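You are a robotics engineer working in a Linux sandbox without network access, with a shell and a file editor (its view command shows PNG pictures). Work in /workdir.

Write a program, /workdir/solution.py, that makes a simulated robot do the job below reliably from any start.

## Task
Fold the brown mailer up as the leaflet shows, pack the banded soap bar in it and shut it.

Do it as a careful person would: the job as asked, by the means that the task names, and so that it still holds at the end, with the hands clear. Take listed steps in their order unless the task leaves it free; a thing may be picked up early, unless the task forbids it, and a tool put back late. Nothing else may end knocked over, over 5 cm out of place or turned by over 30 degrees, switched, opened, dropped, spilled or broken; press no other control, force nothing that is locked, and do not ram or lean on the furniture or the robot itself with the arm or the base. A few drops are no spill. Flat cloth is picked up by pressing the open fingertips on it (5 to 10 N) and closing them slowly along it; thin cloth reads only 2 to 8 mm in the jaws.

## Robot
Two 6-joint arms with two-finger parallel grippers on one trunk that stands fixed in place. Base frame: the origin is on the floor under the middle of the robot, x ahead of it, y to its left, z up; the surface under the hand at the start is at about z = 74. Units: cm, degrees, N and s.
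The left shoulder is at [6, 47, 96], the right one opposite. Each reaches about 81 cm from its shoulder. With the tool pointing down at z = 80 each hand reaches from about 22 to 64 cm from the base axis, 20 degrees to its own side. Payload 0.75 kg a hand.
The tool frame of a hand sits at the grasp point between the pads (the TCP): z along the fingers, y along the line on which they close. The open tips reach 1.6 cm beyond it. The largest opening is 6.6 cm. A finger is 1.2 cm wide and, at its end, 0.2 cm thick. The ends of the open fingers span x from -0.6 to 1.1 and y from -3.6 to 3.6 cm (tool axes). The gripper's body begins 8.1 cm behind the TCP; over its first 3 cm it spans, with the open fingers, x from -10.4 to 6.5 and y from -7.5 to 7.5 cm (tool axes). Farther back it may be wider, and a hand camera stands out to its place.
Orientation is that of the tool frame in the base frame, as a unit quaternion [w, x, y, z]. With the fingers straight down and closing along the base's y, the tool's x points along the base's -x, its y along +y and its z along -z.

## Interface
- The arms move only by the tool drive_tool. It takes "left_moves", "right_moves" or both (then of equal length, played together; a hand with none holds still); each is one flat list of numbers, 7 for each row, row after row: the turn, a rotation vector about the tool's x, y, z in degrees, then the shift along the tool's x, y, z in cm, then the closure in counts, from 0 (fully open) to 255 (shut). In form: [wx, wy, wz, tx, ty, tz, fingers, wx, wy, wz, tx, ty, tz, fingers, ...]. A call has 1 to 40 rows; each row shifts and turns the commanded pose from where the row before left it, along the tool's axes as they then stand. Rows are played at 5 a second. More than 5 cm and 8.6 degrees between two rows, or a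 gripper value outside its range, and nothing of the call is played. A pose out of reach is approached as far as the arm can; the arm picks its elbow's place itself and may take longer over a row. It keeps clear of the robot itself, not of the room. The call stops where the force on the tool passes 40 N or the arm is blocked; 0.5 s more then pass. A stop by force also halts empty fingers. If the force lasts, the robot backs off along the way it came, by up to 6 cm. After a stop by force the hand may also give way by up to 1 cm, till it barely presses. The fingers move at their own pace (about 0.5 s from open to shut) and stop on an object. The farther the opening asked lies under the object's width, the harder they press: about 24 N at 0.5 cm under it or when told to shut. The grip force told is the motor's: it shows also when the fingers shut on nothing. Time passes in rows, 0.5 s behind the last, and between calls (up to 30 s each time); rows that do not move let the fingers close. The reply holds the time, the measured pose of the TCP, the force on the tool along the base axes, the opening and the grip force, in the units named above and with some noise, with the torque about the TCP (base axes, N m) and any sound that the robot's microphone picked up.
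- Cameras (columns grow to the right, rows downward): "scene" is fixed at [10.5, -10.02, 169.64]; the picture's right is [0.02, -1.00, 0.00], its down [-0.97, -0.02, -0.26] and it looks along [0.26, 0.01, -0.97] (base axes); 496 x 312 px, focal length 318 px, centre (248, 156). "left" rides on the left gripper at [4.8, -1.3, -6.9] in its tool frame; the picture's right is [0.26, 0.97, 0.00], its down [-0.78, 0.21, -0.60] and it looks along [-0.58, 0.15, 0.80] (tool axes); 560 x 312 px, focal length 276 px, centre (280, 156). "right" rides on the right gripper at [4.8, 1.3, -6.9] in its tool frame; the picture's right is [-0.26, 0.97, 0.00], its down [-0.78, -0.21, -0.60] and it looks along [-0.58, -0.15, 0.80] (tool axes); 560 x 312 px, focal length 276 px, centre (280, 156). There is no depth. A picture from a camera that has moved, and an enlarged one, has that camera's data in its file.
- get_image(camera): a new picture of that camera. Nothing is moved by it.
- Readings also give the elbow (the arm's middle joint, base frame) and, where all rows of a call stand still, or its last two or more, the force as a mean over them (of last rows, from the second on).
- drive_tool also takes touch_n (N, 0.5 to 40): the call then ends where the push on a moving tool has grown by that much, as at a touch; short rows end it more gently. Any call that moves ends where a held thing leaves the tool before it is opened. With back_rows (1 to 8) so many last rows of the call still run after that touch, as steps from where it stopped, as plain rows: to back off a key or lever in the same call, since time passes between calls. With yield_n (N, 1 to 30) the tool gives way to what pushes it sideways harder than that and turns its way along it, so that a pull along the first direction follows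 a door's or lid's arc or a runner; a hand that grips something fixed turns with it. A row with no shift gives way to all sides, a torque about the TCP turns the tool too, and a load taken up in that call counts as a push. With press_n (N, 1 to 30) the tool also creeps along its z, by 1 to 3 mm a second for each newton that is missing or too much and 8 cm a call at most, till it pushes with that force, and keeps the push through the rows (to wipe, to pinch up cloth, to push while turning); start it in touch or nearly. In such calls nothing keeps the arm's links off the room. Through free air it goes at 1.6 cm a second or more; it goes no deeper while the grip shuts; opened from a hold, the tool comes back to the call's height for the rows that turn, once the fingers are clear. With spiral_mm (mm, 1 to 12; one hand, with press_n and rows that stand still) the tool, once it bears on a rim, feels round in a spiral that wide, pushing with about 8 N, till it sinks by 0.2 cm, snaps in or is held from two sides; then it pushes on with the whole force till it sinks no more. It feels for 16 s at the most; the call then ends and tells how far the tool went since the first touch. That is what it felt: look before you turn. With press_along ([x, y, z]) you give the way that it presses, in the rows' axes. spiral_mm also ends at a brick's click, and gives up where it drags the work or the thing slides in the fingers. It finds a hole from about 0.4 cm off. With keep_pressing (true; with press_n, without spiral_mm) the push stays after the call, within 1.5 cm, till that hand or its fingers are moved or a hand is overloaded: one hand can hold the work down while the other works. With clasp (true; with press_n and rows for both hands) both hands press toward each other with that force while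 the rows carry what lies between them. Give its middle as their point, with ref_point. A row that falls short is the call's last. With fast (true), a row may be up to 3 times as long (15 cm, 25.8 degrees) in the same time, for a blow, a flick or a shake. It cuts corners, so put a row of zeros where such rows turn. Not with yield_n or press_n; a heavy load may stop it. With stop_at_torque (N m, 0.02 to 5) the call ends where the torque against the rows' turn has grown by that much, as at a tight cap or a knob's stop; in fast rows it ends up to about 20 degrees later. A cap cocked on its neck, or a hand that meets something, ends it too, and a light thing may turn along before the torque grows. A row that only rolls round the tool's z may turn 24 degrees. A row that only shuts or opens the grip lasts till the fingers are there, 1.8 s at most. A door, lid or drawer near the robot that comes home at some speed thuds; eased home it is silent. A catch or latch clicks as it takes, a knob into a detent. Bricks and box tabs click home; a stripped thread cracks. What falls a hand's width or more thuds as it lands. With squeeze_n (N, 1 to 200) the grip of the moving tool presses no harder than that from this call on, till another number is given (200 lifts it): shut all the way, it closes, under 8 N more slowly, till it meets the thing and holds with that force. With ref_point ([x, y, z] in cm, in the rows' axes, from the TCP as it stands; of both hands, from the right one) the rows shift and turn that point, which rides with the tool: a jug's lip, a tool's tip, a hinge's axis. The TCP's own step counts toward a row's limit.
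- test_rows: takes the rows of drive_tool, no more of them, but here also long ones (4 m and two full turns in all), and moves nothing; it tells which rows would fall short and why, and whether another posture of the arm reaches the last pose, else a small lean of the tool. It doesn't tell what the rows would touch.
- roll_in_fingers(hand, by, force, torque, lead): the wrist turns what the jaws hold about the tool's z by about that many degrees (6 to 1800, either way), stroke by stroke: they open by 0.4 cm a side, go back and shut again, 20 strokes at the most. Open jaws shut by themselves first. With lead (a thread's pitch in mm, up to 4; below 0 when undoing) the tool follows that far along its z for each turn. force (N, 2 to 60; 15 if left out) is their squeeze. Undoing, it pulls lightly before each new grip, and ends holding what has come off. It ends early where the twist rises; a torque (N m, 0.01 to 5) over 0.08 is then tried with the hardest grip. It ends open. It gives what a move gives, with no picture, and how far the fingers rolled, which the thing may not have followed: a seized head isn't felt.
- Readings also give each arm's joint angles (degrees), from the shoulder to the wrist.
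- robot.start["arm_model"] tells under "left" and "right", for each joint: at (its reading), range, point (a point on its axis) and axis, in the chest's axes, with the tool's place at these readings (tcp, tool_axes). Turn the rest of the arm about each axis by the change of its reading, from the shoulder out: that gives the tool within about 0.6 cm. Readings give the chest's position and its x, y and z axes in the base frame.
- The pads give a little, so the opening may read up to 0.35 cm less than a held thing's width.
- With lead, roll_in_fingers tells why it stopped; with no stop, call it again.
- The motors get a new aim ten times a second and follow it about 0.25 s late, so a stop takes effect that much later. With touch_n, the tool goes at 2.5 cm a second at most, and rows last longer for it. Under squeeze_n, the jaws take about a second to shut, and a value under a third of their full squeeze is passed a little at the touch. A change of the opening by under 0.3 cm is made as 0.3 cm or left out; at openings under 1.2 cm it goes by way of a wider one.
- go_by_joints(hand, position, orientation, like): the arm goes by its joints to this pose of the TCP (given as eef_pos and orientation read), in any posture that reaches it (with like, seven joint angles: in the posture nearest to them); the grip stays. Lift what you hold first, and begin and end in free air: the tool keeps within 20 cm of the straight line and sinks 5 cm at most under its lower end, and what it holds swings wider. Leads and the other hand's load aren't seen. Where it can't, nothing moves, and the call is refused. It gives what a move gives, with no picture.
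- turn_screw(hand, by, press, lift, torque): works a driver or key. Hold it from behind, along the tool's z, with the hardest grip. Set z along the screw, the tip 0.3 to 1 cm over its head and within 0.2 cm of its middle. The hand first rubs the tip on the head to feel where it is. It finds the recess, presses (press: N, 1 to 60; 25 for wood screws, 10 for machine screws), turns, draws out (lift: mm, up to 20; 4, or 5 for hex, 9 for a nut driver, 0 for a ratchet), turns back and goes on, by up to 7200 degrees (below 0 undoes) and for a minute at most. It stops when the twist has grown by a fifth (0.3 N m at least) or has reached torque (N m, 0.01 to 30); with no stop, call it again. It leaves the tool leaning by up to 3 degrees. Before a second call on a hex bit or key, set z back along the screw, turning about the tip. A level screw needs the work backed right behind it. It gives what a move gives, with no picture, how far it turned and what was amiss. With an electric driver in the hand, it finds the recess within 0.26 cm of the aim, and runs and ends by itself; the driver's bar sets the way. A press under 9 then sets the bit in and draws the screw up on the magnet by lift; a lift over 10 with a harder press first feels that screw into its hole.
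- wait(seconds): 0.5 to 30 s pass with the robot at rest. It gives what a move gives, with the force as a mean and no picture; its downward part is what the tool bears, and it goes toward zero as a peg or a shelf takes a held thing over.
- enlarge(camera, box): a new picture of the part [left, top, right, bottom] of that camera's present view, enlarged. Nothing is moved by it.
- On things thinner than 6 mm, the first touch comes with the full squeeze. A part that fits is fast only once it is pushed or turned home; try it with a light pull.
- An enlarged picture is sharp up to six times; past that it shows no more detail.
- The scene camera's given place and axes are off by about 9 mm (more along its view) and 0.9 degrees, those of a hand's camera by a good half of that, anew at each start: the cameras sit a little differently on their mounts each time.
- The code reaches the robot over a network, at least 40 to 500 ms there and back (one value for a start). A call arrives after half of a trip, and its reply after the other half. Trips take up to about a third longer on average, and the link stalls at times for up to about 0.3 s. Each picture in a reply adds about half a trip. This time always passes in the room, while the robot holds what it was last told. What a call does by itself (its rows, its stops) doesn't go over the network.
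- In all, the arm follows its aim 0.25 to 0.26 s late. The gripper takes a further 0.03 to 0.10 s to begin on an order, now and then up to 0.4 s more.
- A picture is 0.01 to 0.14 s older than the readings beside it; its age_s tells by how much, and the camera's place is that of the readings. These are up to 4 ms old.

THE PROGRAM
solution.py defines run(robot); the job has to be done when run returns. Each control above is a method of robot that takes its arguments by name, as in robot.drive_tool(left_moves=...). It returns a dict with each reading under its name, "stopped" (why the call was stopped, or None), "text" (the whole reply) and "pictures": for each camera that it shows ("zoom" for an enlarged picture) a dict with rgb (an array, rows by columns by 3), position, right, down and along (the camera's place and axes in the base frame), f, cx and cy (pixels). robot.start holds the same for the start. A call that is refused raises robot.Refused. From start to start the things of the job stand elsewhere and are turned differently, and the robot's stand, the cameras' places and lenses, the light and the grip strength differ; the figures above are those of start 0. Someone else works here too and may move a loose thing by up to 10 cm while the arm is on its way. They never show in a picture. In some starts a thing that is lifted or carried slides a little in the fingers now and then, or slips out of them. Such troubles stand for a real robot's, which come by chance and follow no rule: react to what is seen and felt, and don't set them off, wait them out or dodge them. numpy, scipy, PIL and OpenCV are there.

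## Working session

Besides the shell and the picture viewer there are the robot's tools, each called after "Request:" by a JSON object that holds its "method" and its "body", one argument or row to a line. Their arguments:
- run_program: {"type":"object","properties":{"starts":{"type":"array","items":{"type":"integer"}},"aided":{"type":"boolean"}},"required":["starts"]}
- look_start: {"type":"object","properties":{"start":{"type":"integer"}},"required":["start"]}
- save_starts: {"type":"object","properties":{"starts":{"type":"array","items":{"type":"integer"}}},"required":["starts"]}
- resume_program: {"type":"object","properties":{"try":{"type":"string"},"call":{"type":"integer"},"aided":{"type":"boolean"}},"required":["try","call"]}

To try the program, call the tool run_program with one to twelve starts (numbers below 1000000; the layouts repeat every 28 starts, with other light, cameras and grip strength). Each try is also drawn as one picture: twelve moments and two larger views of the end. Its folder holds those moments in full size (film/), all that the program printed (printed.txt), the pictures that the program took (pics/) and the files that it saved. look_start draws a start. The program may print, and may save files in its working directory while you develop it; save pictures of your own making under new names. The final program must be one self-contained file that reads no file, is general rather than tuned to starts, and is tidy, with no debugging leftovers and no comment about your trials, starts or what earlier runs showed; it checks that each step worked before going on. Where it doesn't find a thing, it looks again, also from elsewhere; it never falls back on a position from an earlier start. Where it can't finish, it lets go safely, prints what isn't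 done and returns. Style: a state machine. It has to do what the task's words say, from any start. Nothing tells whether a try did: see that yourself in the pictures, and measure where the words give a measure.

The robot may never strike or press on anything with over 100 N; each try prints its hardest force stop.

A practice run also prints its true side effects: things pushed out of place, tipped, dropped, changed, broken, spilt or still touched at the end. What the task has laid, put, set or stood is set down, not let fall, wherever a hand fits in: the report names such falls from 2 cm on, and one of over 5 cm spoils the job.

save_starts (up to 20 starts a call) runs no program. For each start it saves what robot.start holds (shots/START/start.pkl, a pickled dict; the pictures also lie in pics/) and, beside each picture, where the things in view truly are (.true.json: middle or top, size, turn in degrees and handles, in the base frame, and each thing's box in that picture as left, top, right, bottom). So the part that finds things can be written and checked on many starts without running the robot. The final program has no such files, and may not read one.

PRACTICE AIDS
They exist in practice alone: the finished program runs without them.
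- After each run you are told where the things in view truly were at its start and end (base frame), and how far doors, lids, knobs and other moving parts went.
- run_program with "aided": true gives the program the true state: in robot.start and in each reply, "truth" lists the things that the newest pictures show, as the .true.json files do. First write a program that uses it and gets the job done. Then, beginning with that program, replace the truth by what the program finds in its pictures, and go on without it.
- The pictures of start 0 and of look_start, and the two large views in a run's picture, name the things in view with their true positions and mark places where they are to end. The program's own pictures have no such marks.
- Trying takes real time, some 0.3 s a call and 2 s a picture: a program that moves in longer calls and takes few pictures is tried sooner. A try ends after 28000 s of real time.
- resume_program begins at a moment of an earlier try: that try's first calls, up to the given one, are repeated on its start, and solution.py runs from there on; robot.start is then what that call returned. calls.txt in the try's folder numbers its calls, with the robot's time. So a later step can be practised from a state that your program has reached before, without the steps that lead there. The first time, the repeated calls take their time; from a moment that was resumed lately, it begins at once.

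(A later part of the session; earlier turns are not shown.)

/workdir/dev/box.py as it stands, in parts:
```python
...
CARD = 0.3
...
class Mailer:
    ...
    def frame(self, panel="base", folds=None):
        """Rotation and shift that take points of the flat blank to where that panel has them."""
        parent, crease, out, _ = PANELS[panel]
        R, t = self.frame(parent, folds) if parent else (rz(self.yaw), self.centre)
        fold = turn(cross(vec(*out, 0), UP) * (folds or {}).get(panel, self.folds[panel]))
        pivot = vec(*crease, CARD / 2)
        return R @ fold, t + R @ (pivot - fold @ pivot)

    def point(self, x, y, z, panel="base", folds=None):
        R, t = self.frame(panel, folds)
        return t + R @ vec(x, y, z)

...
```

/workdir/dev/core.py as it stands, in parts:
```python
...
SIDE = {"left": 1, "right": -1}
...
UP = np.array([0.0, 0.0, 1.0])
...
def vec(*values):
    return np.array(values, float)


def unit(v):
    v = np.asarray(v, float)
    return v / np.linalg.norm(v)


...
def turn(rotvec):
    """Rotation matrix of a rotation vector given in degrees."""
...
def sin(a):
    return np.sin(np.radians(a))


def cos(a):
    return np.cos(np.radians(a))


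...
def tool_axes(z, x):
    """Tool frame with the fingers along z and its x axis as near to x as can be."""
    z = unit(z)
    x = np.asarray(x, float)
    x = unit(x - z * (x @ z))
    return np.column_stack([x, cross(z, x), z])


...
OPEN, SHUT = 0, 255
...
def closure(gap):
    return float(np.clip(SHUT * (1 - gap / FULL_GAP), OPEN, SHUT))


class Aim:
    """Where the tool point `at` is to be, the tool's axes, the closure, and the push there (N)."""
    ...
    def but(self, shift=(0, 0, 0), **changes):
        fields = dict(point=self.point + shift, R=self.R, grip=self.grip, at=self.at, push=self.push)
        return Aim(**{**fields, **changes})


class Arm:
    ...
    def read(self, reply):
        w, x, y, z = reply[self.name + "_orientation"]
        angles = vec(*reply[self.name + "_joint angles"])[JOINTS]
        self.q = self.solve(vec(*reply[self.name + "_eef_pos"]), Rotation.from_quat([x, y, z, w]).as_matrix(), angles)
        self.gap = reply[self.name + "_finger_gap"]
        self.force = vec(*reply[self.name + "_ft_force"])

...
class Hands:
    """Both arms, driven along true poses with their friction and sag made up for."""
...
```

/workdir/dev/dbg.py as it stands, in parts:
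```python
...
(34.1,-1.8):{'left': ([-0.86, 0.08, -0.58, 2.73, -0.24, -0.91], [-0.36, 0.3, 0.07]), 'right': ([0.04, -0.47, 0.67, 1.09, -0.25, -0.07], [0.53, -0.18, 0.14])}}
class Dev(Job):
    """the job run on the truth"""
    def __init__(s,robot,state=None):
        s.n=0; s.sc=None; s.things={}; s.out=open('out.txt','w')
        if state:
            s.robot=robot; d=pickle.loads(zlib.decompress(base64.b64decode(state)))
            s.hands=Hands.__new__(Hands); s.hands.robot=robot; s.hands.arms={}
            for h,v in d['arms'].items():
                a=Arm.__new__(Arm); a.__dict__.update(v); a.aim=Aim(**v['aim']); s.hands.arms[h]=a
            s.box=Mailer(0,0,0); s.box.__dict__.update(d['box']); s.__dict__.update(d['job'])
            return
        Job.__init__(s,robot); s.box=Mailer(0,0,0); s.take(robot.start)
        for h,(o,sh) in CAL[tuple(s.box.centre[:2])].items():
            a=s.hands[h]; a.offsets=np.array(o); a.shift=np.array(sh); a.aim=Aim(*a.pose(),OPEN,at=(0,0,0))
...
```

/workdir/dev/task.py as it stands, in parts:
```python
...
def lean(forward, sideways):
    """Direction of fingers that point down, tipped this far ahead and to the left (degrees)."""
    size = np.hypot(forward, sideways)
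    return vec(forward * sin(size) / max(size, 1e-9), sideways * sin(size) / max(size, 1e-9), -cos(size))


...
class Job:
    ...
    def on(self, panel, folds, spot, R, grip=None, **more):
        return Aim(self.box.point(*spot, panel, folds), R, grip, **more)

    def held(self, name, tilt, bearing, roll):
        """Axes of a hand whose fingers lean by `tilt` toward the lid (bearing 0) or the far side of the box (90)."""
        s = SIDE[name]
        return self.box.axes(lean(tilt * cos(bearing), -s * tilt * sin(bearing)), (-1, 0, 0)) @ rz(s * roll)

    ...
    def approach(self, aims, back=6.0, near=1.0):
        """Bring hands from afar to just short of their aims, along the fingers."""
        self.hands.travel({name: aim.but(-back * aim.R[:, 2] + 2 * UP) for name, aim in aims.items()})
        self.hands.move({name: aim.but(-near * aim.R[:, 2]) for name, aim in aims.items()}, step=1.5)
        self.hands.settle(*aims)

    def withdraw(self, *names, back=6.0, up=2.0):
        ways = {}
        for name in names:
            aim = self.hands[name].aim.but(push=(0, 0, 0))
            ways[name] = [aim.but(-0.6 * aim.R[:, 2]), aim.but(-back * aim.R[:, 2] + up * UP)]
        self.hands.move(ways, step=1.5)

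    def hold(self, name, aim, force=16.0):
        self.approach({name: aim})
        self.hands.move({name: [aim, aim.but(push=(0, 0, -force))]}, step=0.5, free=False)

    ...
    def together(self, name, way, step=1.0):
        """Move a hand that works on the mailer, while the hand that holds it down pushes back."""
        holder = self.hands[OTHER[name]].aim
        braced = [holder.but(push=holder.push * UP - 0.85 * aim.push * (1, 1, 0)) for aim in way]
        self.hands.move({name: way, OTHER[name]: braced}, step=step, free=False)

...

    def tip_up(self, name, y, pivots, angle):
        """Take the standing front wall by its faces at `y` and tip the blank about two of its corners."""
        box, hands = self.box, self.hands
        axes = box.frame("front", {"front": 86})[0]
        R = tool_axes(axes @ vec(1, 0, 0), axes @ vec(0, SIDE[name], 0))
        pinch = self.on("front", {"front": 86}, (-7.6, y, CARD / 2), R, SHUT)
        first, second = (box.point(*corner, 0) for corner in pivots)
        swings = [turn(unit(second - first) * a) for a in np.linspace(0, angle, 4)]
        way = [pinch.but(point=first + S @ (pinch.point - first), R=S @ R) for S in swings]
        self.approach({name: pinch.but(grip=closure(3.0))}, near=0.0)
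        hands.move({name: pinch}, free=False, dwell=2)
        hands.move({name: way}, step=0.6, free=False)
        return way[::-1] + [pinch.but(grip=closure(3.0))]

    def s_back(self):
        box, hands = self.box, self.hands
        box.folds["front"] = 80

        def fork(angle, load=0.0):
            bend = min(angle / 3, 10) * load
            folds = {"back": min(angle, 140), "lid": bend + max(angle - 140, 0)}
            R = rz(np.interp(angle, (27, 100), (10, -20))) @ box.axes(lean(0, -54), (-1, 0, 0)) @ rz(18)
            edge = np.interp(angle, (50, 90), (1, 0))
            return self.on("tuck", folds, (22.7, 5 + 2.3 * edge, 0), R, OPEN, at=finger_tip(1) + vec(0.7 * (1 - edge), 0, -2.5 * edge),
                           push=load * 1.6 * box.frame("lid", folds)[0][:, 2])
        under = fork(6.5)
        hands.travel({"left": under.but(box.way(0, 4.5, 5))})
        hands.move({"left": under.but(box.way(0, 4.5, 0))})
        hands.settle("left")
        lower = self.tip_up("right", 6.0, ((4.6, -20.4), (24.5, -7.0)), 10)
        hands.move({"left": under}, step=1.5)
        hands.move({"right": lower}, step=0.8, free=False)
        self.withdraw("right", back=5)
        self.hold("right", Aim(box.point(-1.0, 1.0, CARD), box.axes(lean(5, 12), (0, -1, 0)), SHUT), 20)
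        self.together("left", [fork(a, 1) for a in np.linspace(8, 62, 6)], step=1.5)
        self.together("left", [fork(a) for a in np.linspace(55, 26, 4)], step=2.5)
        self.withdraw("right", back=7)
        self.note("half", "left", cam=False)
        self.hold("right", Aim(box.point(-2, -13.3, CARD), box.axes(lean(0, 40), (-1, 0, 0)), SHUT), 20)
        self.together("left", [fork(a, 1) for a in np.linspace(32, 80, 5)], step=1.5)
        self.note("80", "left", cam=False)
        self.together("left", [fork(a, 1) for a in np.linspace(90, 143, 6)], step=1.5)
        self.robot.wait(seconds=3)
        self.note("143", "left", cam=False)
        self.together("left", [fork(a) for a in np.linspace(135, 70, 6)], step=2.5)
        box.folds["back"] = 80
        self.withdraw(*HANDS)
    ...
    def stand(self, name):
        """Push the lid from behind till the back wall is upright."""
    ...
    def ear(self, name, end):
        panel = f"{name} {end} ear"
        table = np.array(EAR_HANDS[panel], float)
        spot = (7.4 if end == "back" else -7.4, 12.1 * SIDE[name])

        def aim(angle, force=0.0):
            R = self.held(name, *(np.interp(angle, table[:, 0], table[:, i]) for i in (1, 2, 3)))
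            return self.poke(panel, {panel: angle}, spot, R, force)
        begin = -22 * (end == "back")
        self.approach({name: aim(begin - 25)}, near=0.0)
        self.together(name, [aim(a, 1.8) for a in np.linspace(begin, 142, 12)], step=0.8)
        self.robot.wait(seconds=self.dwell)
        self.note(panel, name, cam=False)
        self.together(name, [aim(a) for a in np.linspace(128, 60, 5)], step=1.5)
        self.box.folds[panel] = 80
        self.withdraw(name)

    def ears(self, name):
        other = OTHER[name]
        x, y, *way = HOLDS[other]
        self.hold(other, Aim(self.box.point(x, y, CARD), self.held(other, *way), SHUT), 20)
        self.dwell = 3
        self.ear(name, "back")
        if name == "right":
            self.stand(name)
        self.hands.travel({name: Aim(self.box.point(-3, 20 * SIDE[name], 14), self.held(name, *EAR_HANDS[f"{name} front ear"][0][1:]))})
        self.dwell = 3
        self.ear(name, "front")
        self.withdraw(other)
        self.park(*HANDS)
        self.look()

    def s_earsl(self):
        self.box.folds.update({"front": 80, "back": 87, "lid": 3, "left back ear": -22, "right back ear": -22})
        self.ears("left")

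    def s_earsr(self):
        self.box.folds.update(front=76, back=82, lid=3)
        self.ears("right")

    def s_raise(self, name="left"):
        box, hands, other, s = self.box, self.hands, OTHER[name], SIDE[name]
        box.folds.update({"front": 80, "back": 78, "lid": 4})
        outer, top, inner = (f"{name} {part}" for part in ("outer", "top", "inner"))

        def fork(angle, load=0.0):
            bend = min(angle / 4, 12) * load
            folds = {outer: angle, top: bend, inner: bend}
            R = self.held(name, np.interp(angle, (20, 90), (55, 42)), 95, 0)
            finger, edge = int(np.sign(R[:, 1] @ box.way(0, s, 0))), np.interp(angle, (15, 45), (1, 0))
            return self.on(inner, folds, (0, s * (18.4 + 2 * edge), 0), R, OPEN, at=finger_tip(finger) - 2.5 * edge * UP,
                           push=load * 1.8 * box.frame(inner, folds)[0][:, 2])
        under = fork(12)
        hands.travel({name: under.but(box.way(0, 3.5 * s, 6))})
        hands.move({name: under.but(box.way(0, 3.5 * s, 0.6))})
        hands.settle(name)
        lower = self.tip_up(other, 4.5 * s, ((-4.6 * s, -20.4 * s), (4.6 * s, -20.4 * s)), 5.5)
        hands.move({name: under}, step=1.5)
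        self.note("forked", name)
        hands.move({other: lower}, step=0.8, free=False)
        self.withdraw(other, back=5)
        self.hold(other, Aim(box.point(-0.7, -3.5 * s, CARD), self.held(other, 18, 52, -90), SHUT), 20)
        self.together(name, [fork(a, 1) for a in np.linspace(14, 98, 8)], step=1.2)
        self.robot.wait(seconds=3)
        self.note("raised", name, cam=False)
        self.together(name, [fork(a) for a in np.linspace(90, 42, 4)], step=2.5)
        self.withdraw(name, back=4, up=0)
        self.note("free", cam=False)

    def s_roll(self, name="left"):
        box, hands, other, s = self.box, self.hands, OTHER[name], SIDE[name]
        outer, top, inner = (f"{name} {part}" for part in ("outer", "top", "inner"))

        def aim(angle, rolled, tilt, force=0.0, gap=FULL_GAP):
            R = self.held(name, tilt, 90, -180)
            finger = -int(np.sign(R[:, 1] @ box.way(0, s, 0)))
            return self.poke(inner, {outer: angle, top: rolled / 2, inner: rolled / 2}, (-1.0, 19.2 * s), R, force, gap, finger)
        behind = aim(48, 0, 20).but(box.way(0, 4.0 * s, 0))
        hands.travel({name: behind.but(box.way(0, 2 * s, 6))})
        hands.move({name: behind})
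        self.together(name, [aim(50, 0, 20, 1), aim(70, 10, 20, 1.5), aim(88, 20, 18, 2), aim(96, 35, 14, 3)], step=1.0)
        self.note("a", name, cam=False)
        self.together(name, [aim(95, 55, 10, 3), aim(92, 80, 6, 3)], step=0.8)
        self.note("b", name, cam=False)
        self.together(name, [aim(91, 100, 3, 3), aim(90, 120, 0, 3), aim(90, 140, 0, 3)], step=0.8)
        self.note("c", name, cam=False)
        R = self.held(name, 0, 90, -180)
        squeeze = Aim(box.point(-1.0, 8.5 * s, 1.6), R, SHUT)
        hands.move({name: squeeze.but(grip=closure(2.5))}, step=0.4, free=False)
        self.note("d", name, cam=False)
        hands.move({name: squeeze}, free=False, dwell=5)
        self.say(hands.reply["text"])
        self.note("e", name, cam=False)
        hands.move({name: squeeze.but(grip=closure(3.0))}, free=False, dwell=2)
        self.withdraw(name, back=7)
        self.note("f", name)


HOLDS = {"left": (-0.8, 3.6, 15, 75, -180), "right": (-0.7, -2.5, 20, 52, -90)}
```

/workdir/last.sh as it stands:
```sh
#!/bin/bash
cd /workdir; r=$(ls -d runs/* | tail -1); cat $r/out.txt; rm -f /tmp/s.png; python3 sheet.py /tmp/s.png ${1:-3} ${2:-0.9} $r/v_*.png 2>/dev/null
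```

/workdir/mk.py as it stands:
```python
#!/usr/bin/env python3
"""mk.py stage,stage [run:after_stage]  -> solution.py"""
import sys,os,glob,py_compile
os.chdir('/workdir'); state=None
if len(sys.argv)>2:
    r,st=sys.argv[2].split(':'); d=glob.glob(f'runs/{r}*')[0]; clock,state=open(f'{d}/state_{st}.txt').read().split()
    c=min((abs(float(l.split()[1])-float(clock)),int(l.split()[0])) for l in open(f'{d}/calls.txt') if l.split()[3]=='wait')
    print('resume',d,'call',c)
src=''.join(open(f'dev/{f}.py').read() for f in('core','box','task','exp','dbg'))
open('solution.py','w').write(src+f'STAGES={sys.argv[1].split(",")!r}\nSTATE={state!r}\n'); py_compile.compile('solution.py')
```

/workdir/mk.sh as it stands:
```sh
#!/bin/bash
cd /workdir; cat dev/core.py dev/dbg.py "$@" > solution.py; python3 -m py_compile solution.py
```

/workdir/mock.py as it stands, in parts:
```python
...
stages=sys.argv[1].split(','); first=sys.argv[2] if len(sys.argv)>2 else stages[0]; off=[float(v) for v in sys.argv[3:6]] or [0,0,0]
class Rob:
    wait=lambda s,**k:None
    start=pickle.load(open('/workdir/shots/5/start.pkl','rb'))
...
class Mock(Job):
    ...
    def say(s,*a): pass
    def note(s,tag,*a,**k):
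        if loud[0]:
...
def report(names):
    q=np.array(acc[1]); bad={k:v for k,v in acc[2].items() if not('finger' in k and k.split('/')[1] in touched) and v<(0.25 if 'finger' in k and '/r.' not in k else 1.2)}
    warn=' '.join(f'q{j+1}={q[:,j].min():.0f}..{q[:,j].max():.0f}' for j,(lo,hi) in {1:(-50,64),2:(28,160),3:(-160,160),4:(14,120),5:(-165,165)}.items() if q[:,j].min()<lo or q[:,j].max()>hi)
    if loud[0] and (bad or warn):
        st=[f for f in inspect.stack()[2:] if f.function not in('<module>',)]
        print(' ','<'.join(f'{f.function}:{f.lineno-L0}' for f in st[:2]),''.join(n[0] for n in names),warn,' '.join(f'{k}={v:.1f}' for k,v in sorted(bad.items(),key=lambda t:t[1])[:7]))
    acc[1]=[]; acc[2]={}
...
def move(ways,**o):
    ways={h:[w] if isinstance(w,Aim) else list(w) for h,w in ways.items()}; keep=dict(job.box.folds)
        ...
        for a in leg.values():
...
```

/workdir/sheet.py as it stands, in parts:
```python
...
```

```bash
cd /workdir; python3 - <<'EOF'
s=open('dev/task.py').read()
s=s.replace('''Aim(box.point(-2, -13.3, CARD), box.axes(lean(0, 40), (-1, 0, 0)), SHUT)''','''Aim(box.point(-2, -13.9, CARD), box.axes(lean(0, 35), (-1, 0, 0)), SHUT)''')
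s=s.replace('''        if name == "right":
            self.stand(name)
''','')
s=s.replace('''"front": 80, "back": 87, "lid": 3,''','''"front": 80, "back": 81, "lid": 3,''')
s=s.replace("front=76, back=82, lid=3","front=76, back=78, lid=3")
s=s.replace("(-0.7, -2.5, 20, 52, -90)","(-1.4, -2.5, 20, 52, -90)")
a=s.index("    def tip_up(self"); b=s.index("    def s_back(self")
s=s[:a]+'''    def pinch_front(self, name, y, slant=0.0):
        """Take the standing front wall by its faces at `y`, the hand slanting out to its own side."""
        axes = self.box.frame("front", {"front": 89})[0]
        R = tool_axes(axes @ vec(cos(slant), -SIDE[name] * sin(slant), 0), axes @ vec(0, SIDE[name], 0))
        pinch = self.on("front", {"front": 89}, (-7.6, y, CARD / 2), R, SHUT)
        self.approach({name: pinch.but(grip=closure(4.5))}, near=0.0)
        self.hands.move({name: pinch}, free=False, dwell=2)
        self.box.folds["front"] = 89
        return pinch

    def let_go(self, name, gap=3.0, back=5.0):
        aim = self.hands[name].aim.but(push=(0, 0, 0))
        self.hands.move({name: [aim, aim.but(grip=closure(gap))]}, free=False, dwell=2)
        self.withdraw(name, back=back)

    def tip_up(self, name, pinch, pivots, angle):
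        """Tip the blank about two of its corners; gives the way back."""
        first, second = (self.box.point(*corner, 0) for corner in pivots)
        swings = [turn(unit(second - first) * a) for a in np.linspace(0, angle, 4)]
        way = [pinch.but(point=first + S @ (pinch.point - first), R=S @ pinch.R) for S in swings]
        self.hands.move({name: way}, step=0.6, free=False)
        return way[::-1]

'''+s[b:]
s=s.replace('''self.tip_up("right", 6.0, ((4.6''','''self.tip_up("right", self.pinch_front("right", 6.0), ((4.6''')
s=s.replace('''        self.withdraw("right", back=5)
''','''        self.let_go("right")
''')
s=s.replace('''        box.folds.update({"front": 80, "back": 78, "lid": 4})
''','''        box.folds.update({"front": 76, "back": 78, "lid": 4})
        pinch = self.pinch_front(other, -4.0 * s, 22)
        hands.move({other: pinch.but(push=(0, 0, -14))}, free=False)
        self.stand(name)
        box.folds["back"] = 88
''')
s=s.replace('''self.tip_up(other, 4.5 * s, ((''','''self.tip_up(other, pinch, ((''')
s=s.replace('''        hands.move({other: lower}, step=0.8, free=False)
        self.withdraw(other, back=5)
        self.hold(other, Aim(box.point(-0.7, -3.5 * s, CARD), self.held(other, 18, 52, -90), SHUT), 20)
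        self.together(name, [fork(a, 1) for a in np.linspace(14, 98, 8)], step=1.2)''','''        hands.move({other: lower + [pinch.but(push=(0, 0, -20))]}, step=0.8, free=False)
        self.together(name, [fork(a, 1) for a in np.linspace(14, 93, 8)], step=1.2)''')
s=s.replace("(-1.0, 19.2 * s)","(-2.2, 19.2 * s)").replace("box.point(-1.0, 8.5 * s, 1.6)","box.point(-2.2, 8.5 * s, 1.6)")
s=s.replace('''        hands.move({name: squeeze.but(grip=closure(3.0))}, free=False, dwell=2)
        self.withdraw(name, back=7)
''','''        hands.move({name: squeeze.but(grip=closure(5.0))}, free=False, dwell=2)
        self.note("open", name, cam=False)
        self.withdraw(name, back=7)
''')
s=s.replace('''self.say(hands.reply["text"])''','''self.say({k: v for k, v in hands.reply.items() if not k.startswith(("left", "right", "chest", "text"))})''')
open('dev/task.py','w').write(s)
EOF
./mock.py drag,front,back,press,earsl,earsr,raise,roll back; ./mk.py press,earsl,earsr,raise,roll 052:back
```

```text
back
  s_back:204 l  l.finger+1/tuck=0.0 l.dummy/leaflet=1.0
  hold:62<s_back:212 r  r.rail/soap=0.7
  together:97<s_back:213 lr  r.rail/soap=0.7
  together:97<s_back:215 lr  r.rail/soap=0.7 r.rail/right wing=0.8
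  together:97<s_back:218 lr  r.rail/soap=0.7 r.rail/right wing=0.8
  withdraw:58<s_back:220 lr  r.rail/soap=0.9
press
  hold:62<s_press:227 r  r.rail/soap=0.7
  s_press:234 l  l.finger+1/tuck=0.0 l.finger-1/tuck=0.0
  together:97<s_press:236 lr  l.finger+1/tuck=0.0 l.finger+1/lid=0.0 l.finger-1/tuck=0.0 l.finger-1/lid=0.0 r.rail/soap=0.7 r.rail/right wing=0.8
  together:97<s_press:239 lr  l.finger+1/lid=0.1 l.finger-1/lid=0.1 r.rail/soap=0.7
  together:97<s_press:243 lr  l.finger-1/tuck=0.0 l.finger+1/tuck=0.0 l.finger+1/back=0.0 l.finger-1/back=0.0 r.rail/soap=0.7 r.rail/right wing=0.8
  s_press:244 l  l.finger+1/tuck=0.0 l.finger-1/tuck=0.0
  withdraw:58<s_press:245 r  r.rail/soap=0.9
earsl
  hold:62<ears:284 r  r.finger-1/front=0.1
  approach:50<ear:273 l  l.rail/left wing=1.1
  together:97<ear:274 lr  r.finger-1/front=0.2 l.motor/left wing=0.8 l.rail/left wing=0.9 l.rail/lid=1.2
  together:97<ear:277 lr  r.finger-1/front=0.2
  together:97<ear:274 lr  r.finger-1/front=0.2
  together:97<ear:277 lr  r.finger-1/front=0.2
  withdraw:58<ears:290 r  r.finger-1/front=0.2
earsr
  approach:50<ear:273 r  r.finger+1/right wing=0.0
  together:97<ear:274 rl  r.dummy/tuck=0.8 r.rail/right wing=1.0
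raise
  stand:258<s_raise:307 l  l.finger+1/tuck=0.0 l.finger-1/tuck=0.0 l.finger+1/left wing=0.2
  together:97<stand:259 lr  r.finger+1/front=0.0 l.finger-1/tuck=0.0 l.finger+1/tuck=0.0 r.finger-1/front=0.0
  together:97<stand:261 lr  r.finger+1/front=0.0 r.finger-1/front=0.0 l.finger+1/tuck=0.0 l.finger-1/tuck=0.0
  stand:262<s_raise:307 l  l.finger+1/left wing=0.0 l.finger-1/tuck=0.1 l.finger-1/left wing=0.2
  tip_up:185<s_raise:322 r  r.finger-1/front=0.0 r.finger+1/front=0.0
  s_raise:325 r  r.finger-1/front=0.0 r.finger+1/front=0.0
  together:97<s_raise:326 lr  r.finger+1/front=0.0 r.finger-1/front=0.0
  together:97<s_raise:329 lr  r.finger+1/front=0.0 r.finger-1/front=0.0
roll
  together:97<s_roll:344 lr  r.finger+1/front=0.0 r.finger-1/front=0.0
  together:97<s_roll:346 lr  l.rail/r.dummy=0.0 l.finger+1/r.dummy=0.0 r.finger+1/front=0.0 r.finger-1/front=0.0
  together:97<s_roll:348 lr  l.rail/r.dummy=0.0 r.finger+1/front=0.0 r.finger-1/front=0.0 l.finger+1/r.dummy=0.6
  s_roll:352 l  l.finger+1/front=0.2 l.rail/r.dummy=0.6
  s_roll:354 l  l.finger-1/left outer=0.0 l.finger-1/left front ear=0.0 l.finger-1/left top=0.0 l.finger+1/left top=0.0 l.finger+1/left front ear=0.1 l.finger+1/left outer=0.2 l.finger+1/front=0.2
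  s_roll:357 l  l.finger+1/front=0.2
  withdraw:58<s_roll:359 l  l.rail/r.dummy=0.0 l.finger+1/r.dummy=0.2
rows 1125
resume runs/052_start5 call (0.0, 101)
```

```bash
cd /workdir; python3 - <<'EOF'
s=open('dev/task.py').read()
s=s.replace("(-1.4, -2.5, 20, 52, -90)","(-1.0, -2.5, 20, 52, -90)")
s=s.replace("aim(begin - 25)","aim(begin - 19)")
s=s.replace("def pinch_front(self, name, y, slant=0.0):","def pinch_front(self, name, y, slant=0.0, camera=1):")
s=s.replace("axes @ vec(0, SIDE[name], 0))\n        pinch","axes @ vec(0, camera * SIDE[name], 0))\n        pinch")
s=s.replace("self.pinch_front(other, -4.0 * s, 22)","self.pinch_front(other, -4.0 * s, 18, -1)")
s=s.replace("(-2.2, 19.2 * s)","(-1.8, 19.2 * s)").replace("box.point(-2.2, 8.5 * s, 1.6)","box.point(-1.8, 8.5 * s, 1.6)")
open('dev/task.py','w').write(s)
s=open('mock.py').read()
s=s.replace("not('finger' in k and k.split('/')[1] in touched)","not('finger' in k and (k.split('/')[1] in touched or v==0 or v<1e-3) and '/r.' not in k and not STRICT)").replace("class Rob:","STRICT=bool(__import__('os').environ.get('STRICT'))\nclass Rob:")
open('mock.py','w').write(s)
EOF
./mock.py drag,front,back,press,earsl,earsr,raise,roll earsl; ./mk.py press,earsl,earsr,raise,roll 052:back
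```

```text
earsl
  together:97<ear:274 lr  l.motor/left wing=0.8 l.rail/left wing=0.9 l.rail/lid=1.2
earsr
  together:97<ear:274 rl  r.dummy/tuck=0.8 r.rail/right wing=1.0
raise
  stand:258<s_raise:307 l  l.finger+1/left wing=0.2
  stand:262<s_raise:307 l  l.finger-1/tuck=0.1 l.finger-1/left wing=0.2
roll
  together:97<s_roll:346 lr  l.cam/left wing=0.9 l.cam/lid=1.0
  together:97<s_roll:348 lr  l.cam/left wing=0.9 l.cam/lid=0.9 l.cam/tuck=1.0
  s_roll:352 l  l.cam/left wing=0.9 l.cam/lid=1.1
  s_roll:354 l  l.finger+1/left front ear=0.1 l.finger+1/left outer=0.2 l.cam/left wing=0.9 l.cam/lid=1.1
  s_roll:357 l  l.cam/left wing=0.9 l.cam/lid=1.1
  withdraw:58<s_roll:359 l  l.cam/left wing=0.9 l.cam/lid=1.1
rows 1120
resume runs/052_start5 call (0.0, 101)
```

Request:
{"method": "resume_program", "body": {
  "try": "runs/052_start5",
  "call": 101,
  "aided": true
}}

```text
start 5: the program ran to its end; ended at 512 s after 128 calls; force stops 0; side effects: order box front is still touched; picture: runs/060_start5/film.png
truly, at the start (base frame, cm): brown mailer middle [32.4, -4.2, 74.1], turned -85.0 degrees; banded soap bar middle [46.8, -27.5, 75.5], turned 14.0 degrees; brown mailer inside top [32.8, -4.1, 74.3], turned -85.0 degrees; brown mailer left outer wall middle [31.4, 7.4, 74.1], turned to -0.0 degrees (shut 90.0, open 0.0); brown mailer left wall top middle [31.1, 10.5, 74.1], turned to -0.0 degrees (shut 90.0, open 0.0); brown mailer left back ear middle [39.2, 7.2, 74.1], turned to 0.0 degrees (shut 90.0, open 0.0); brown mailer left inner wall middle [30.8, 13.5, 74.1], turned to -0.0 degrees (shut 90.0, open 0.0); brown mailer left front ear middle [23.7, 5.9, 74.1], turned to -0.0 degrees (shut 90.0, open 0.0); guest soap middle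 [44.8, -37.0, 76.7], turned -93.0 degrees; brown mailer back wall middle [40.3, -3.5, 74.1], turned to -0.0 degrees (shut 90.0, open 0.0); guest soap middle [38.8, -37.0, 76.7], turned -88.0 degrees; brown mailer left lid wing middle [47.2, 6.8, 74.1], turned to 0.0 degrees (shut 90.0, open 0.0); brown mailer front wall middle [24.5, -4.8, 74.1], turned to 0.0 degrees (shut 90.0, open 0.0); guest soap middle [32.8, -37.0, 76.7], turned -92.0 degrees; brown mailer lid middle [48.0, -2.8, 74.1], turned to -0.0 degrees (shut 90.0, open 0.0); brown mailer right inner wall middle [33.9, -21.8, 74.1], turned to -0.0 degrees (shut 90.0, open 0.0)
truly, at the end (base frame, cm): brown mailer middle [36.4, -0.5, 74.2], turned -82.0 degrees; banded soap bar middle [46.8, -27.5, 75.5], turned 14.0 degrees; brown mailer inside top [36.8, -0.4, 74.3], turned -82.0 degrees; brown mailer right front ear middle [34.6, -9.3, 76.9], turned to 88.9 degrees (shut 90.0, open 0.0); brown mailer front wall middle [31.2, -1.2, 76.9], turned to 87.5 degrees (shut 90.0, open 0.0); brown mailer left inner wall middle [35.1, 8.9, 79.8], turned to 60.7 degrees (shut 90.0, open 0.0); brown mailer left lid wing middle [40.4, 9.9, 84.7], turned to 0.0 degrees (shut 90.0, open 0.0); brown mailer left wall top middle [34.7, 11.6, 78.8], turned to 52.9 degrees (shut 90.0, open 0.0); brown mailer left front ear middle [32.2, 7.7, 76.9], turned to 84.4 degrees (shut 90.0, open 0.0); brown mailer right outer wall middle [38.0, -11.9, 74.2], turned to 1.0 degrees (shut 90.0, open 0.0); brown mailer right back ear middle [40.8, -9.1, 76.9], turned to 72.6 degrees (shut 90.0, open 0.0); brown mailer left outer wall middle [34.9, 10.0, 76.3], turned to 51.7 degrees (shut 90.0, open 0.0); brown mailer lid middle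 [41.8, 0.3, 84.6], turned to 5.2 degrees (shut 90.0, open 0.0); brown mailer back wall middle [41.7, 0.3, 76.9], turned to 86.0 degrees (shut 90.0, open 0.0); brown mailer right wall top middle [38.4, -15.0, 74.3], turned to 0.9 degrees (shut 90.0, open 0.0); brown mailer tuck flap middle [41.6, 0.3, 92.0], turned to 0.9 degrees (shut 90.0, open 0.0)
truly, parts that move: brown mailer left outer wall turns from 90 (shut) to 0 (open) degrees: -0 at the start, -0 to 90.5 on the way, 51.7 at the end; brown mailer left wall top turns from 90 (shut) to 0 (open) degrees: -0 at the start, -0 to 97.9 on the way, 52.9 at the end; brown mailer left back ear turns from 90 (shut) to 0 (open) degrees: 0 at the start, -50.4 to 140.8 on the way, 83.2 at the end; brown mailer left inner wall turns from 90 (shut) to 0 (open) degrees: -0 at the start, -0 to 111.3 on the way, 60.7 at the end; brown mailer left front ear turns from 90 (shut) to 0 (open) degrees: -0 at the start, -8.7 to 145.4 on the way, 84.4 at the end; brown mailer back wall turns from 90 (shut) to 0 (open) degrees: -0 at the start, -0 to 154 on the way, 86 at the end; brown mailer left lid wing turns from 90 (shut) to 0 (open) degrees: 0 at the start, 0 to 0 on the way, 0 at the end; brown mailer front wall turns from 90 (shut) to 0 (open) degrees: 0 at the start, 0 to 138.9 on the way, 87.5 at the end
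```

```bash
cd /workdir; ./last.sh 4 0.7
```

```text
   slid l miss [-1.19 -1.37  1.  ] F [-3.  3.  8.] gap 0.0
[13] slid M [35.8  0.4] 11.0 (0, 74.2) back=141 front=80 Lbe=-9 lid=8 Rbe=-9
   pressed l miss [-0.89 -1.25  1.29] F [-5.  8. 18.] gap 0.0
[14] pressed M [35.8  0.4] 11.0 (0, 74.1) back=154 front=71 Lbe=-50 lid=3 Rbe=-50
[15] look M [35.4  0.2] 12.0 (0, 74.2) Lbe=-25
   left back ear l miss [0.26 0.11 0.09] F [ 0. -1. -1.] gap 0.0
[16] left back ear M [35.5  0.3] 12.0 (0, 74.1) back=81 front=70 Lbe=141 lid=5 Rbe=-25
   left front ear l miss [ 0.65  0.   -0.14] F [ 1. -0.  0.] gap 0.0
[17] left front ear M [36.4 -0.3] 7.0 (0, 74.1) back=81 front=70 Lbe=81 Lfe=145 lid=5 Rbe=-25
[18] look M [36.2 -0.3] 7.0 (0, 74.1) Rbe=-25
   right back ear r miss [-2.25  1.13 -0.83] F [ 3.  3. -5.] gap 0.0
[19] right back ear M [36.1 -0.3] 6.0 (0, 74.1) back=87 front=70 Lbe=81 Lfe=84 lid=4 Rbe=134
   right front ear r miss [-0.83  0.65  0.11] F [ 0. -0. -2.] gap 0.0
[20] right front ear M [36.2 -0.2] 7.0 (0, 74.1) back=81 front=72 Lbe=81 Lfe=84 lid=4 Rbe=73 Rfe=154
[21] look M [36.2 -0.2] 7.0 (0, 74.1) Rbe=73 Rfe=89
   stood l miss [-0.4  -0.08 -0.12] F [-2.  0. -3.] gap 0.0
[22] stood M [36.4 -0.3] 7.0 (2, 74.3) back=93 front=89 Lbe=81 Lfe=84 lid=6 Rbe=73 Rfe=89
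   forked l miss [-0.15 -0.1  -0.12] F [-6.  1.  2.] gap 6.61
[23] forked M [36.4 -0.4] 7.0 (7, 75.5) back=92 front=86 Lbe=81 Lfe=84 lid=5 Rbe=73 Rfe=89 Ro=4
   raised l miss [0.55 0.19 0.16] F [-4.  4. -3.] gap 6.61
[24] raised M [36.4 -0.2] 7.0 (0, 74.2) back=87 front=88 Lbe=90 Lfe=90 Li=12 Lo=90 Lt=15 lid=5 Rbe=73 Rfe=89
[25] free M [36.4 -0.2] 7.0 (0, 74.2) back=87 front=88 Lfe=84 Lo=50 lid=5 Rbe=73 Rfe=89
   a l miss [ 0.27 -0.04  0.29] F [-2.  4. -2.] gap 6.58
[26] a M [36.4 -0.2] 7.0 (0, 74.2) back=86 front=88 Lbe=90 Lfe=90 Li=13 Lo=90 Lt=30 lid=5 Rbe=73 Rfe=89
   b l miss [0.28 0.03 0.3 ] F [-5.  7.  0.] gap 6.61
[27] b M [36.4 -0.2] 7.0 (0, 74.2) back=86 front=88 Lbe=90 Lfe=90 Li=12 Lo=90 Lt=63 lid=5 Rbe=73 Rfe=89
   c l miss [0.34 0.11 0.24] F [ 3. -8.  1.] gap 6.61
[28] c M [36.4 -0.2] 7.0 (0, 74.1) back=86 front=88 Lbe=89 Lfe=89 Li=36 Lo=88 Lt=98 lid=5 Rbe=73 Rfe=89
   d l miss [ 0.4  -0.33  0.61] F [-2.  0.  2.] gap 2.52
[29] d M [36.3 -0.2] 8.0 (0, 74.1) back=86 front=88 Lbe=89 Lfe=89 Li=68 Lo=89 Lt=94 lid=5 Rbe=73 Rfe=89
{'stopped': None, 'clock': 505.2, 'truth': [{'name': 'brown mailer', 'centre': [36.4, -0.4, 74.1], 'size': [17.6, 10.3, 0.3], 'yaw': -82.0, 'tilt': 0, 'foot_top_z': [74.0, 74.3]}, {'name': 'banded soap bar', 'centre': [46.8, -27.5, 75.5], 'size': [10.5, 5.1, 3.0], 'yaw': 14.0, 'tilt': 0, 'foot_top_z': [74.0, 77.0]}, {'name': 'brown mailer inside', 'top': [36.8, -0.4, 74.3], 'size': [13.2, 7.6], 'yaw': -82.0}, {'name': 'brown mailer left front ear', 'centre': [32.2, 7.6, 76.9], 'handles': [[33.9, 7.8, 76.5]], 'moves': 'turns', 'axis': [0.04, 0.01, -1.0], 'pivot': [30.0, 7.2, 77.0], 'now': 89.5, 'shut_open': [90.0, 0.0]}, {'name': 'brown mailer left inner wall', 'centre': [35.2, 7.7, 77.2], 'handles': [[35.2, 7.7, 75.3]], 'moves': 'turns', 'axis':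 [0.99, 0.14, 0.0], 'pivot': [35.2, 7.7, 79.9], 'now': 111.3, 'shut_open': [90.0, 0.0]}, {'name': 'brown mailer left outer wall', 'centre': [35.2, 8.3, 76.9], 'moves': 'turns', 'axis': [0.99, 0.14, 0.0], 'pivot': [35.2, 8.3, 74.1], 'now': 90.0, 'shut_open': [90.0, 0.0]}, {'name': 'brown mailer left wall top', 'centre': [35.2, 8.0, 79.8], 'moves': 'turns', 'axis': [0.99, 0.14, 0.0], 'pivot': [35.2, 8.3, 79.7], 'now': 68.8, 'shut_open': [90.0, 0.0]}, {'name': 'brown mailer right front ear', 'centre': [34.6, -9.3, 76.9], 'handles': [[36.3, -9.1, 76.5]], 'moves': 'turns', 'axis': [-0.04, -0.01, 1.0], 'pivot': [32.3, -9.6, 77.0], 'now': 88.9, 'shut_open': [90.0, 0.0]}, {'name': 'brown mailer front wall', 'centre': [31.2, -1.2, 76.9], 'moves': 'turns', 'axis': [-0.14, 0.99, 0.0], 'pivot': [31.3, -1.2, 74.1], 'now': 87.6, 'shut_open': [90.0, 0.0]}, {'name': 'brown mailer left back ear', 'centre': [38.3, 8.4, 76.9], 'handles': [[36.6, 8.2, 76.6]], 'moves': 'turns', 'axis': [0.07, 0.01, 1.0], 'pivot': [40.5, 8.7, 77.0], 'now': 89.5, 'shut_open': [90.0, 0.0]}, {'name': 'brown mailer right outer wall', 'centre': [38.0, -11.9, 74.2], 'moves': 'turns', 'axis': [-0.99, -0.14, 0.0], 'pivot': [37.6, -9.2, 74.1], 'now': 1.0, 'shut_open': [90.0, 0.0]}, {'name': 'brown mailer right back ear', 'centre': [40.8, -9.1, 76.9], 'handles': [[39.3, -9.8, 76.6]], 'moves': 'turns', 'axis': [-0.07, -0.01, -1.0], 'pivot': [42.9, -8.1, 77.0], 'now': 72.6, 'shut_open': [90.0, 0.0]}, {'name': 'brown mailer left lid wing', 'centre': [40.4, 9.9, 84.7], 'handles': [[40.1, 11.7, 85.7]], 'moves': 'turns', 'axis': [-0.02, 0.0, 1.0], 'pivot': [40.7, 7.9, 84.5], 'now': 0.0, 'shut_open': [90.0, 0.0]}, {'name': 'brown mailer back wall', 'centre': [41.7, 0.3, 76.9], 'moves': 'turns', 'axis': [0.14, -0.99, 0.0], 'pivot':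 [41.5, 0.3, 74.1], 'now': 86.0, 'shut_open': [90.0, 0.0]}, {'name': 'brown mailer right wall top', 'centre': [38.4, -15.0, 74.3], 'moves': 'turns', 'axis': [-0.99, -0.14, 0.0], 'pivot': [38.4, -14.6, 74.2], 'now': 0.9, 'shut_open': [90.0, 0.0]}, {'name': 'brown mailer lid', 'centre': [41.8, 0.3, 84.6], 'moves': 'turns', 'axis': [0.14, -0.99, 0.0], 'pivot': [41.9, 0.3, 79.6], 'now': 5.2, 'shut_open': [90.0, 0.0]}], 'pictures': {}}
   e l miss [ 0.42 -0.24  0.65] F [-4.  6.  4.] gap 0.81
[30] e M [36.4 -0.4] 8.0 (0, 74.1) back=86 front=88 Lbe=90 Lfe=90 Li=111 Lo=90 Lt=69 lid=5 Rbe=73 Rfe=89
   open l miss [ 0.42 -0.27  0.65] F [-2.  0.  3.] gap 4.98
[31] open M [36.4 -0.4] 8.0 (0, 74.2) back=86 front=88 Lbe=89 Lfe=89 Li=83 Lo=87 Lt=68 lid=5 Rbe=73 Rfe=89
   f l miss [ 0.38  0.13 -0.1 ] F [-0.  2. -4.] gap 4.98
[32] f M [36.4 -0.5] 8.0 (0, 74.2) back=86 front=88 Lbe=83 Lfe=84 Li=61 Lo=52 Lt=53 lid=5 Rbe=73 Rfe=89
```

```bash
cd /workdir; python3 - <<'EOF'
s=open('dev/task.py').read()
a=s.index('        self.note("a", name, cam=False)'); b=s.index("HOLDS = ")
s=s[:a]+'''        self.together(name, [aim(95, 55, 10, 3), aim(92, 80, 6, 3), aim(91, 100, 3, 3), aim(90, 120, 0, 3), aim(90, 140, 0, 3)], step=0.8)
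        R = self.held(name, 0, 90, -180)
        squeeze = Aim(box.point(-1.8, 8.5 * s, 2.2), R, SHUT)
        hands.move({name: squeeze.but(grip=closure(2.0))}, step=0.4, free=False)
        self.note("d", name, cam=False)
        hands.move({name: squeeze}, free=False, dwell=8, squeeze_n=11)
        self.note("e", name, cam=False)
        for z, f in ((-0.5, 8), (-1.0, 16), (-1.3, 24)):
            hands.move({name: squeeze.but(z * UP, push=(0, 0, -f))}, step=0.3, free=False, dwell=2)
            self.note("down", name, cam=False)
        hands.move({name: squeeze.but(-UP)}, free=False, squeeze_n=200)
        hands.move({name: squeeze.but(-UP, grip=closure(5.0))}, free=False, dwell=2)
        self.note("open", name, cam=False)
        self.withdraw(name, back=7)
        self.note("f", name)


'''+s[b:]
open('dev/task.py','w').write(s)
s=open('dev/dbg.py').read()
s=s.replace("class Dev(Job):","""_take0=Hands._take
def _take(h,reply):
    _take0(h,reply); x={k:v for k,v in reply.items() if not k.startswith(('left','right','chest','text','truth','pictures','clock')) and v}
    x2=[l for l in reply['text'].split('\\n') if not l.startswith(('left','right','chest','clock')) and l.strip()]
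    if x or x2: print('   !!',reply['clock'],x,x2,file=OUT,flush=True)
Hands._take=_take
OUT=open('out.txt','w')
class Dev(Job):""").replace("s.out=open('out.txt','w')","s.out=OUT")
open('dev/dbg.py','w').write(s)
EOF
./mk.py roll 060:raise
```

```text
resume runs/060_start5 call (0.0, 212)
```

Request:
{"method": "resume_program", "body": {
  "try": "runs/060_start5",
  "call": 212,
  "aided": true
}}

```text
start 5: the program ran to its end; ended at 518 s after 20 calls; force stops 0; side effects: order box front is still touched; picture: runs/061_start5/film.png
truly, at the start (base frame, cm): brown mailer middle [32.4, -4.2, 74.1], turned -85.0 degrees; banded soap bar middle [46.8, -27.5, 75.5], turned 14.0 degrees; brown mailer inside top [32.8, -4.1, 74.3], turned -85.0 degrees; brown mailer left outer wall middle [31.4, 7.4, 74.1], turned to -0.0 degrees (shut 90.0, open 0.0); brown mailer left wall top middle [31.1, 10.5, 74.1], turned to -0.0 degrees (shut 90.0, open 0.0); brown mailer left back ear middle [39.2, 7.2, 74.1], turned to 0.0 degrees (shut 90.0, open 0.0); brown mailer left inner wall middle [30.8, 13.5, 74.1], turned to -0.0 degrees (shut 90.0, open 0.0); brown mailer left front ear middle [23.7, 5.9, 74.1], turned to -0.0 degrees (shut 90.0, open 0.0); guest soap middle [44.8, -37.0, 76.7], turned -93.0 degrees; brown mailer back wall middle [40.3, -3.5, 74.1], turned to -0.0 degrees (shut 90.0, open 0.0); guest soap middle [38.8, -37.0, 76.7], turned -88.0 degrees; brown mailer left lid wing middle [47.2, 6.8, 74.1], turned to 0.0 degrees (shut 90.0, open 0.0); brown mailer front wall middle [24.5, -4.8, 74.1], turned to 0.0 degrees (shut 90.0, open 0.0); guest soap middle [32.8, -37.0, 76.7], turned -92.0 degrees; brown mailer lid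 middle [48.0, -2.8, 74.1], turned to -0.0 degrees (shut 90.0, open 0.0); brown mailer right inner wall middle [33.9, -21.8, 74.1], turned to -0.0 degrees (shut 90.0, open 0.0)
truly, at the end (base frame, cm): brown mailer middle [36.2, -0.3, 74.2], turned -82.0 degrees; banded soap bar middle [46.8, -27.5, 75.5], turned 14.0 degrees; brown mailer inside top [36.6, -0.3, 74.3], turned -82.0 degrees; brown mailer right front ear middle [34.5, -9.2, 76.9], turned to 88.9 degrees (shut 90.0, open 0.0); brown mailer front wall middle [31.0, -1.1, 76.9], turned to 87.3 degrees (shut 90.0, open 0.0); brown mailer left inner wall middle [34.9, 9.2, 80.1], turned to 58.0 degrees (shut 90.0, open 0.0); brown mailer left lid wing middle [40.2, 10.1, 84.7], turned to 0.0 degrees (shut 90.0, open 0.0); brown mailer left wall top middle [34.5, 11.8, 78.8], turned to 48.9 degrees (shut 90.0, open 0.0); brown mailer left front ear middle [32.0, 7.9, 76.9], turned to 84.2 degrees (shut 90.0, open 0.0); brown mailer right outer wall middle [37.9, -11.8, 74.2], turned to 0.9 degrees (shut 90.0, open 0.0); brown mailer right back ear middle [40.7, -8.9, 76.9], turned to 72.6 degrees (shut 90.0, open 0.0); brown mailer left outer wall middle [34.7, 10.1, 76.3], turned to 51.5 degrees (shut 90.0, open 0.0); brown mailer lid middle [41.6, 0.5, 84.6], turned to 5.1 degrees (shut 90.0, open 0.0); brown mailer back wall middle [41.5, 0.5, 76.9], turned to 86.0 degrees (shut 90.0, open 0.0); brown mailer right wall top middle [38.3, -14.8, 74.2], turned to 0.9 degrees (shut 90.0, open 0.0); brown mailer tuck flap middle [41.4, 0.4, 92.0], turned to 0.9 degrees (shut 90.0, open 0.0)
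truly, parts that move: brown mailer left outer wall turns from 90 (shut) to 0 (open) degrees: -0 at the start, -0 to 90.5 on the way, 51.5 at the end; brown mailer left wall top turns from 90 (shut) to 0 (open) degrees: -0 at the start, -0 to 89.3 on the way, 48.9 at the end; brown mailer left back ear turns from 90 (shut) to 0 (open) degrees: 0 at the start, -50.4 to 140.8 on the way, 83.2 at the end; brown mailer left inner wall turns from 90 (shut) to 0 (open) degrees: -0 at the start, -0 to 109.8 on the way, 58 at the end; brown mailer left front ear turns from 90 (shut) to 0 (open) degrees: -0 at the start, -0 to 89.4 on the way, 84.2 at the end; brown mailer back wall turns from 90 (shut) to 0 (open) degrees: -0 at the start, -0 to 154 on the way, 86 at the end; brown mailer left lid wing turns from 90 (shut) to 0 (open) degrees: 0 at the start, 0 to 0 on the way, 0 at the end; brown mailer front wall turns from 90 (shut) to 0 (open) degrees: 0 at the start, 0 to 89.3 on the way, 87.3 at the end
```

```bash
cd /workdir; ./last.sh 3 0.9 | cut -c1-250
```

```text
   d l miss [ 0.24 -0.38  0.55] F [-0.  0.  3.] gap 1.99
[26] d M [36.3 -0.2] 8.0 (0, 74.1) back=86 front=88 Lbe=89 Lfe=89 Li=74 Lo=89 Lt=89 lid=5 Rbe=73
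   e l miss [ 0.19 -0.41  0.55] F [ 1. -4.  4.] gap 1.68
[27] e M [36.2 -0.2] 8.0 (0, 74.1) back=86 front=88 Lbe=89 Lfe=89 Li=80 Lo=89 Lt=85 lid=5 Rbe=73
   down l miss [ 0.22 -0.43  0.88] F [-3.  2. 12.] gap 1.71
[28] down M [36.2 -0.2] 8.0 (0, 74.1) back=86 front=87 Lbe=89 Lfe=89 Li=81 Lo=89 Lt=85 lid=5 Rbe=73
   down l miss [ 0.32 -0.52  0.86] F [-5.  6. 17.] gap 1.82
[29] down M [36.2 -0.3] 8.0 (0, 74.1) back=86 front=87 Lbe=89 Lfe=89 Li=82 Lo=89 Lt=84 lid=5 Rbe=73
   down l miss [ 0.35 -0.54  0.6 ] F [ 3. -5. 19.] gap 1.93
[30] down M [36.2 -0.3] 8.0 (0, 74.1) back=86 front=87 Lbe=89 Li=82 Lo=89 Lt=84 lid=5 Rbe=73
   open l miss [ 0.29 -0.14  0.14] F [ 2. -7. -1.] gap 5.01
[31] open M [36.2 -0.3] 8.0 (0, 74.1) back=86 front=87 Lbe=89 Lfe=89 Li=86 Lo=88 Lt=69 lid=5 Rbe=73
   f l miss [ 0.34  0.14 -0.17] F [ 4. -3. -5.] gap 5.01
[32] f M [36.2 -0.3] 8.0 (0, 74.2) back=86 front=87 Lbe=83 Lfe=84 Li=58 Lo=52 Lt=49 lid=5 Rbe=73 Rfe=89
```

```bash
cd /workdir; python3 - <<'EOF'
s=open('dev/task.py').read()
s=s.replace('''        hands.move({name: squeeze}, free=False, dwell=8, squeeze_n=11)
        self.note("e", name, cam=False)
''','''        hands.move({name: squeeze.but(0.5 * UP)}, free=False, dwell=5)
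        self.note("e", name, cam=False)
        hands.move({name: squeeze.but(0.3 * UP)}, free=False, dwell=5, squeeze_n=11)
        self.note("e", name, cam=False)
''')
s=s.replace("squeeze.but(-UP)}, free=False, squeeze_n=200)","squeeze.but(-UP, push=(0, 0, -20))}, free=False, dwell=5, squeeze_n=200)\n        self.note('hard', name)")
open('dev/task.py','w').write(s)
EOF
./mk.py roll 060:raise
```

```text
resume runs/060_start5 call (0.0, 212)
```

Request:
{"method": "resume_program", "body": {
  "try": "runs/060_start5",
  "call": 212,
  "aided": true
}}

```text
start 5: the program ran to its end; ended at 522 s after 23 calls; force stops 0; side effects: order box front is still touched; picture: runs/062_start5/film.png
truly, at the start (base frame, cm): brown mailer middle [32.4, -4.2, 74.1], turned -85.0 degrees; banded soap bar middle [46.8, -27.5, 75.5], turned 14.0 degrees; brown mailer inside top [32.8, -4.1, 74.3], turned -85.0 degrees; brown mailer left outer wall middle [31.4, 7.4, 74.1], turned to -0.0 degrees (shut 90.0, open 0.0); brown mailer left wall top middle [31.1, 10.5, 74.1], turned to -0.0 degrees (shut 90.0, open 0.0); brown mailer left back ear middle [39.2, 7.2, 74.1], turned to 0.0 degrees (shut 90.0, open 0.0); brown mailer left inner wall middle [30.8, 13.5, 74.1], turned to -0.0 degrees (shut 90.0, open 0.0); brown mailer left front ear middle [23.7, 5.9, 74.1], turned to -0.0 degrees (shut 90.0, open 0.0); guest soap middle [44.8, -37.0, 76.7], turned -93.0 degrees; brown mailer back wall middle [40.3, -3.5, 74.1], turned to -0.0 degrees (shut 90.0, open 0.0); guest soap middle [38.8, -37.0, 76.7], turned -88.0 degrees; brown mailer left lid wing middle [47.2, 6.8, 74.1], turned to 0.0 degrees (shut 90.0, open 0.0); brown mailer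 front wall middle [24.5, -4.8, 74.1], turned to 0.0 degrees (shut 90.0, open 0.0); guest soap middle [32.8, -37.0, 76.7], turned -92.0 degrees; brown mailer lid middle [48.0, -2.8, 74.1], turned to -0.0 degrees (shut 90.0, open 0.0); brown mailer right inner wall middle [33.9, -21.8, 74.1], turned to -0.0 degrees (shut 90.0, open 0.0)
truly, at the end (base frame, cm): brown mailer middle [36.2, -0.3, 74.2], turned -81.0 degrees; banded soap bar middle [46.8, -27.5, 75.5], turned 14.0 degrees; brown mailer inside top [36.6, -0.2, 74.3], turned -81.0 degrees; brown mailer right front ear middle [34.5, -9.2, 76.8], turned to 88.9 degrees (shut 90.0, open 0.0); brown mailer front wall middle [31.0, -1.1, 76.9], turned to 87.9 degrees (shut 90.0, open 0.0); brown mailer left wall top middle [34.8, 8.1, 79.7], turned to 80.7 degrees (shut 90.0, open 0.0); brown mailer left lid wing middle [39.7, 10.1, 84.7], turned to -0.4 degrees (shut 90.0, open 0.0); brown mailer left inner wall middle [34.9, 7.7, 77.1], turned to 98.5 degrees (shut 90.0, open 0.0); brown mailer left outer wall middle [34.8, 8.4, 76.9], turned to 89.5 degrees (shut 90.0, open 0.0); brown mailer right outer wall middle [38.0, -11.8, 74.2], turned to 0.9 degrees (shut 90.0, open 0.0); brown mailer right back ear middle [40.7, -8.9, 76.8], turned to 72.6 degrees (shut 90.0, open 0.0); brown mailer lid middle [41.2, 0.5, 84.6], turned to 3.4 degrees (shut 90.0, open 0.0); brown mailer back wall middle [41.3, 0.5, 76.9], turned to 88.5 degrees (shut 90.0, open 0.0); brown mailer right wall top middle [38.5, -14.8, 74.3], turned to 0.9 degrees (shut 90.0, open 0.0); brown mailer tuck flap middle [40.9, 0.5, 92.0], turned to 0.9 degrees (shut 90.0, open 0.0); brown mailer right lid wing middle [42.7, -9.1, 84.7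], turned to 0.1 degrees (shut 90.0, open 0.0)
truly, parts that move: brown mailer left outer wall turns from 90 (shut) to 0 (open) degrees: -0 at the start, -0 to 90.5 on the way, 89.5 at the end; brown mailer left wall top turns from 90 (shut) to 0 (open) degrees: -0 at the start, -0 to 89.3 on the way, 80.7 at the end; brown mailer left back ear turns from 90 (shut) to 0 (open) degrees: 0 at the start, 0 to 90.1 on the way, 89.4 at the end; brown mailer left inner wall turns from 90 (shut) to 0 (open) degrees: -0 at the start, -0 to 111.4 on the way, 98.5 at the end; brown mailer left front ear turns from 90 (shut) to 0 (open) degrees: -0 at the start, -0 to 90 on the way, 89.4 at the end; brown mailer back wall turns from 90 (shut) to 0 (open) degrees: -0 at the start, -0 to 88.5 on the way, 88.5 at the end; brown mailer left lid wing turns from 90 (shut) to 0 (open) degrees: 0 at the start, -0.4 to 0 on the way, -0.4 at the end; brown mailer front wall turns from 90 (shut) to 0 (open) degrees: 0 at the start, 0 to 88 on the way, 87.9 at the end
```

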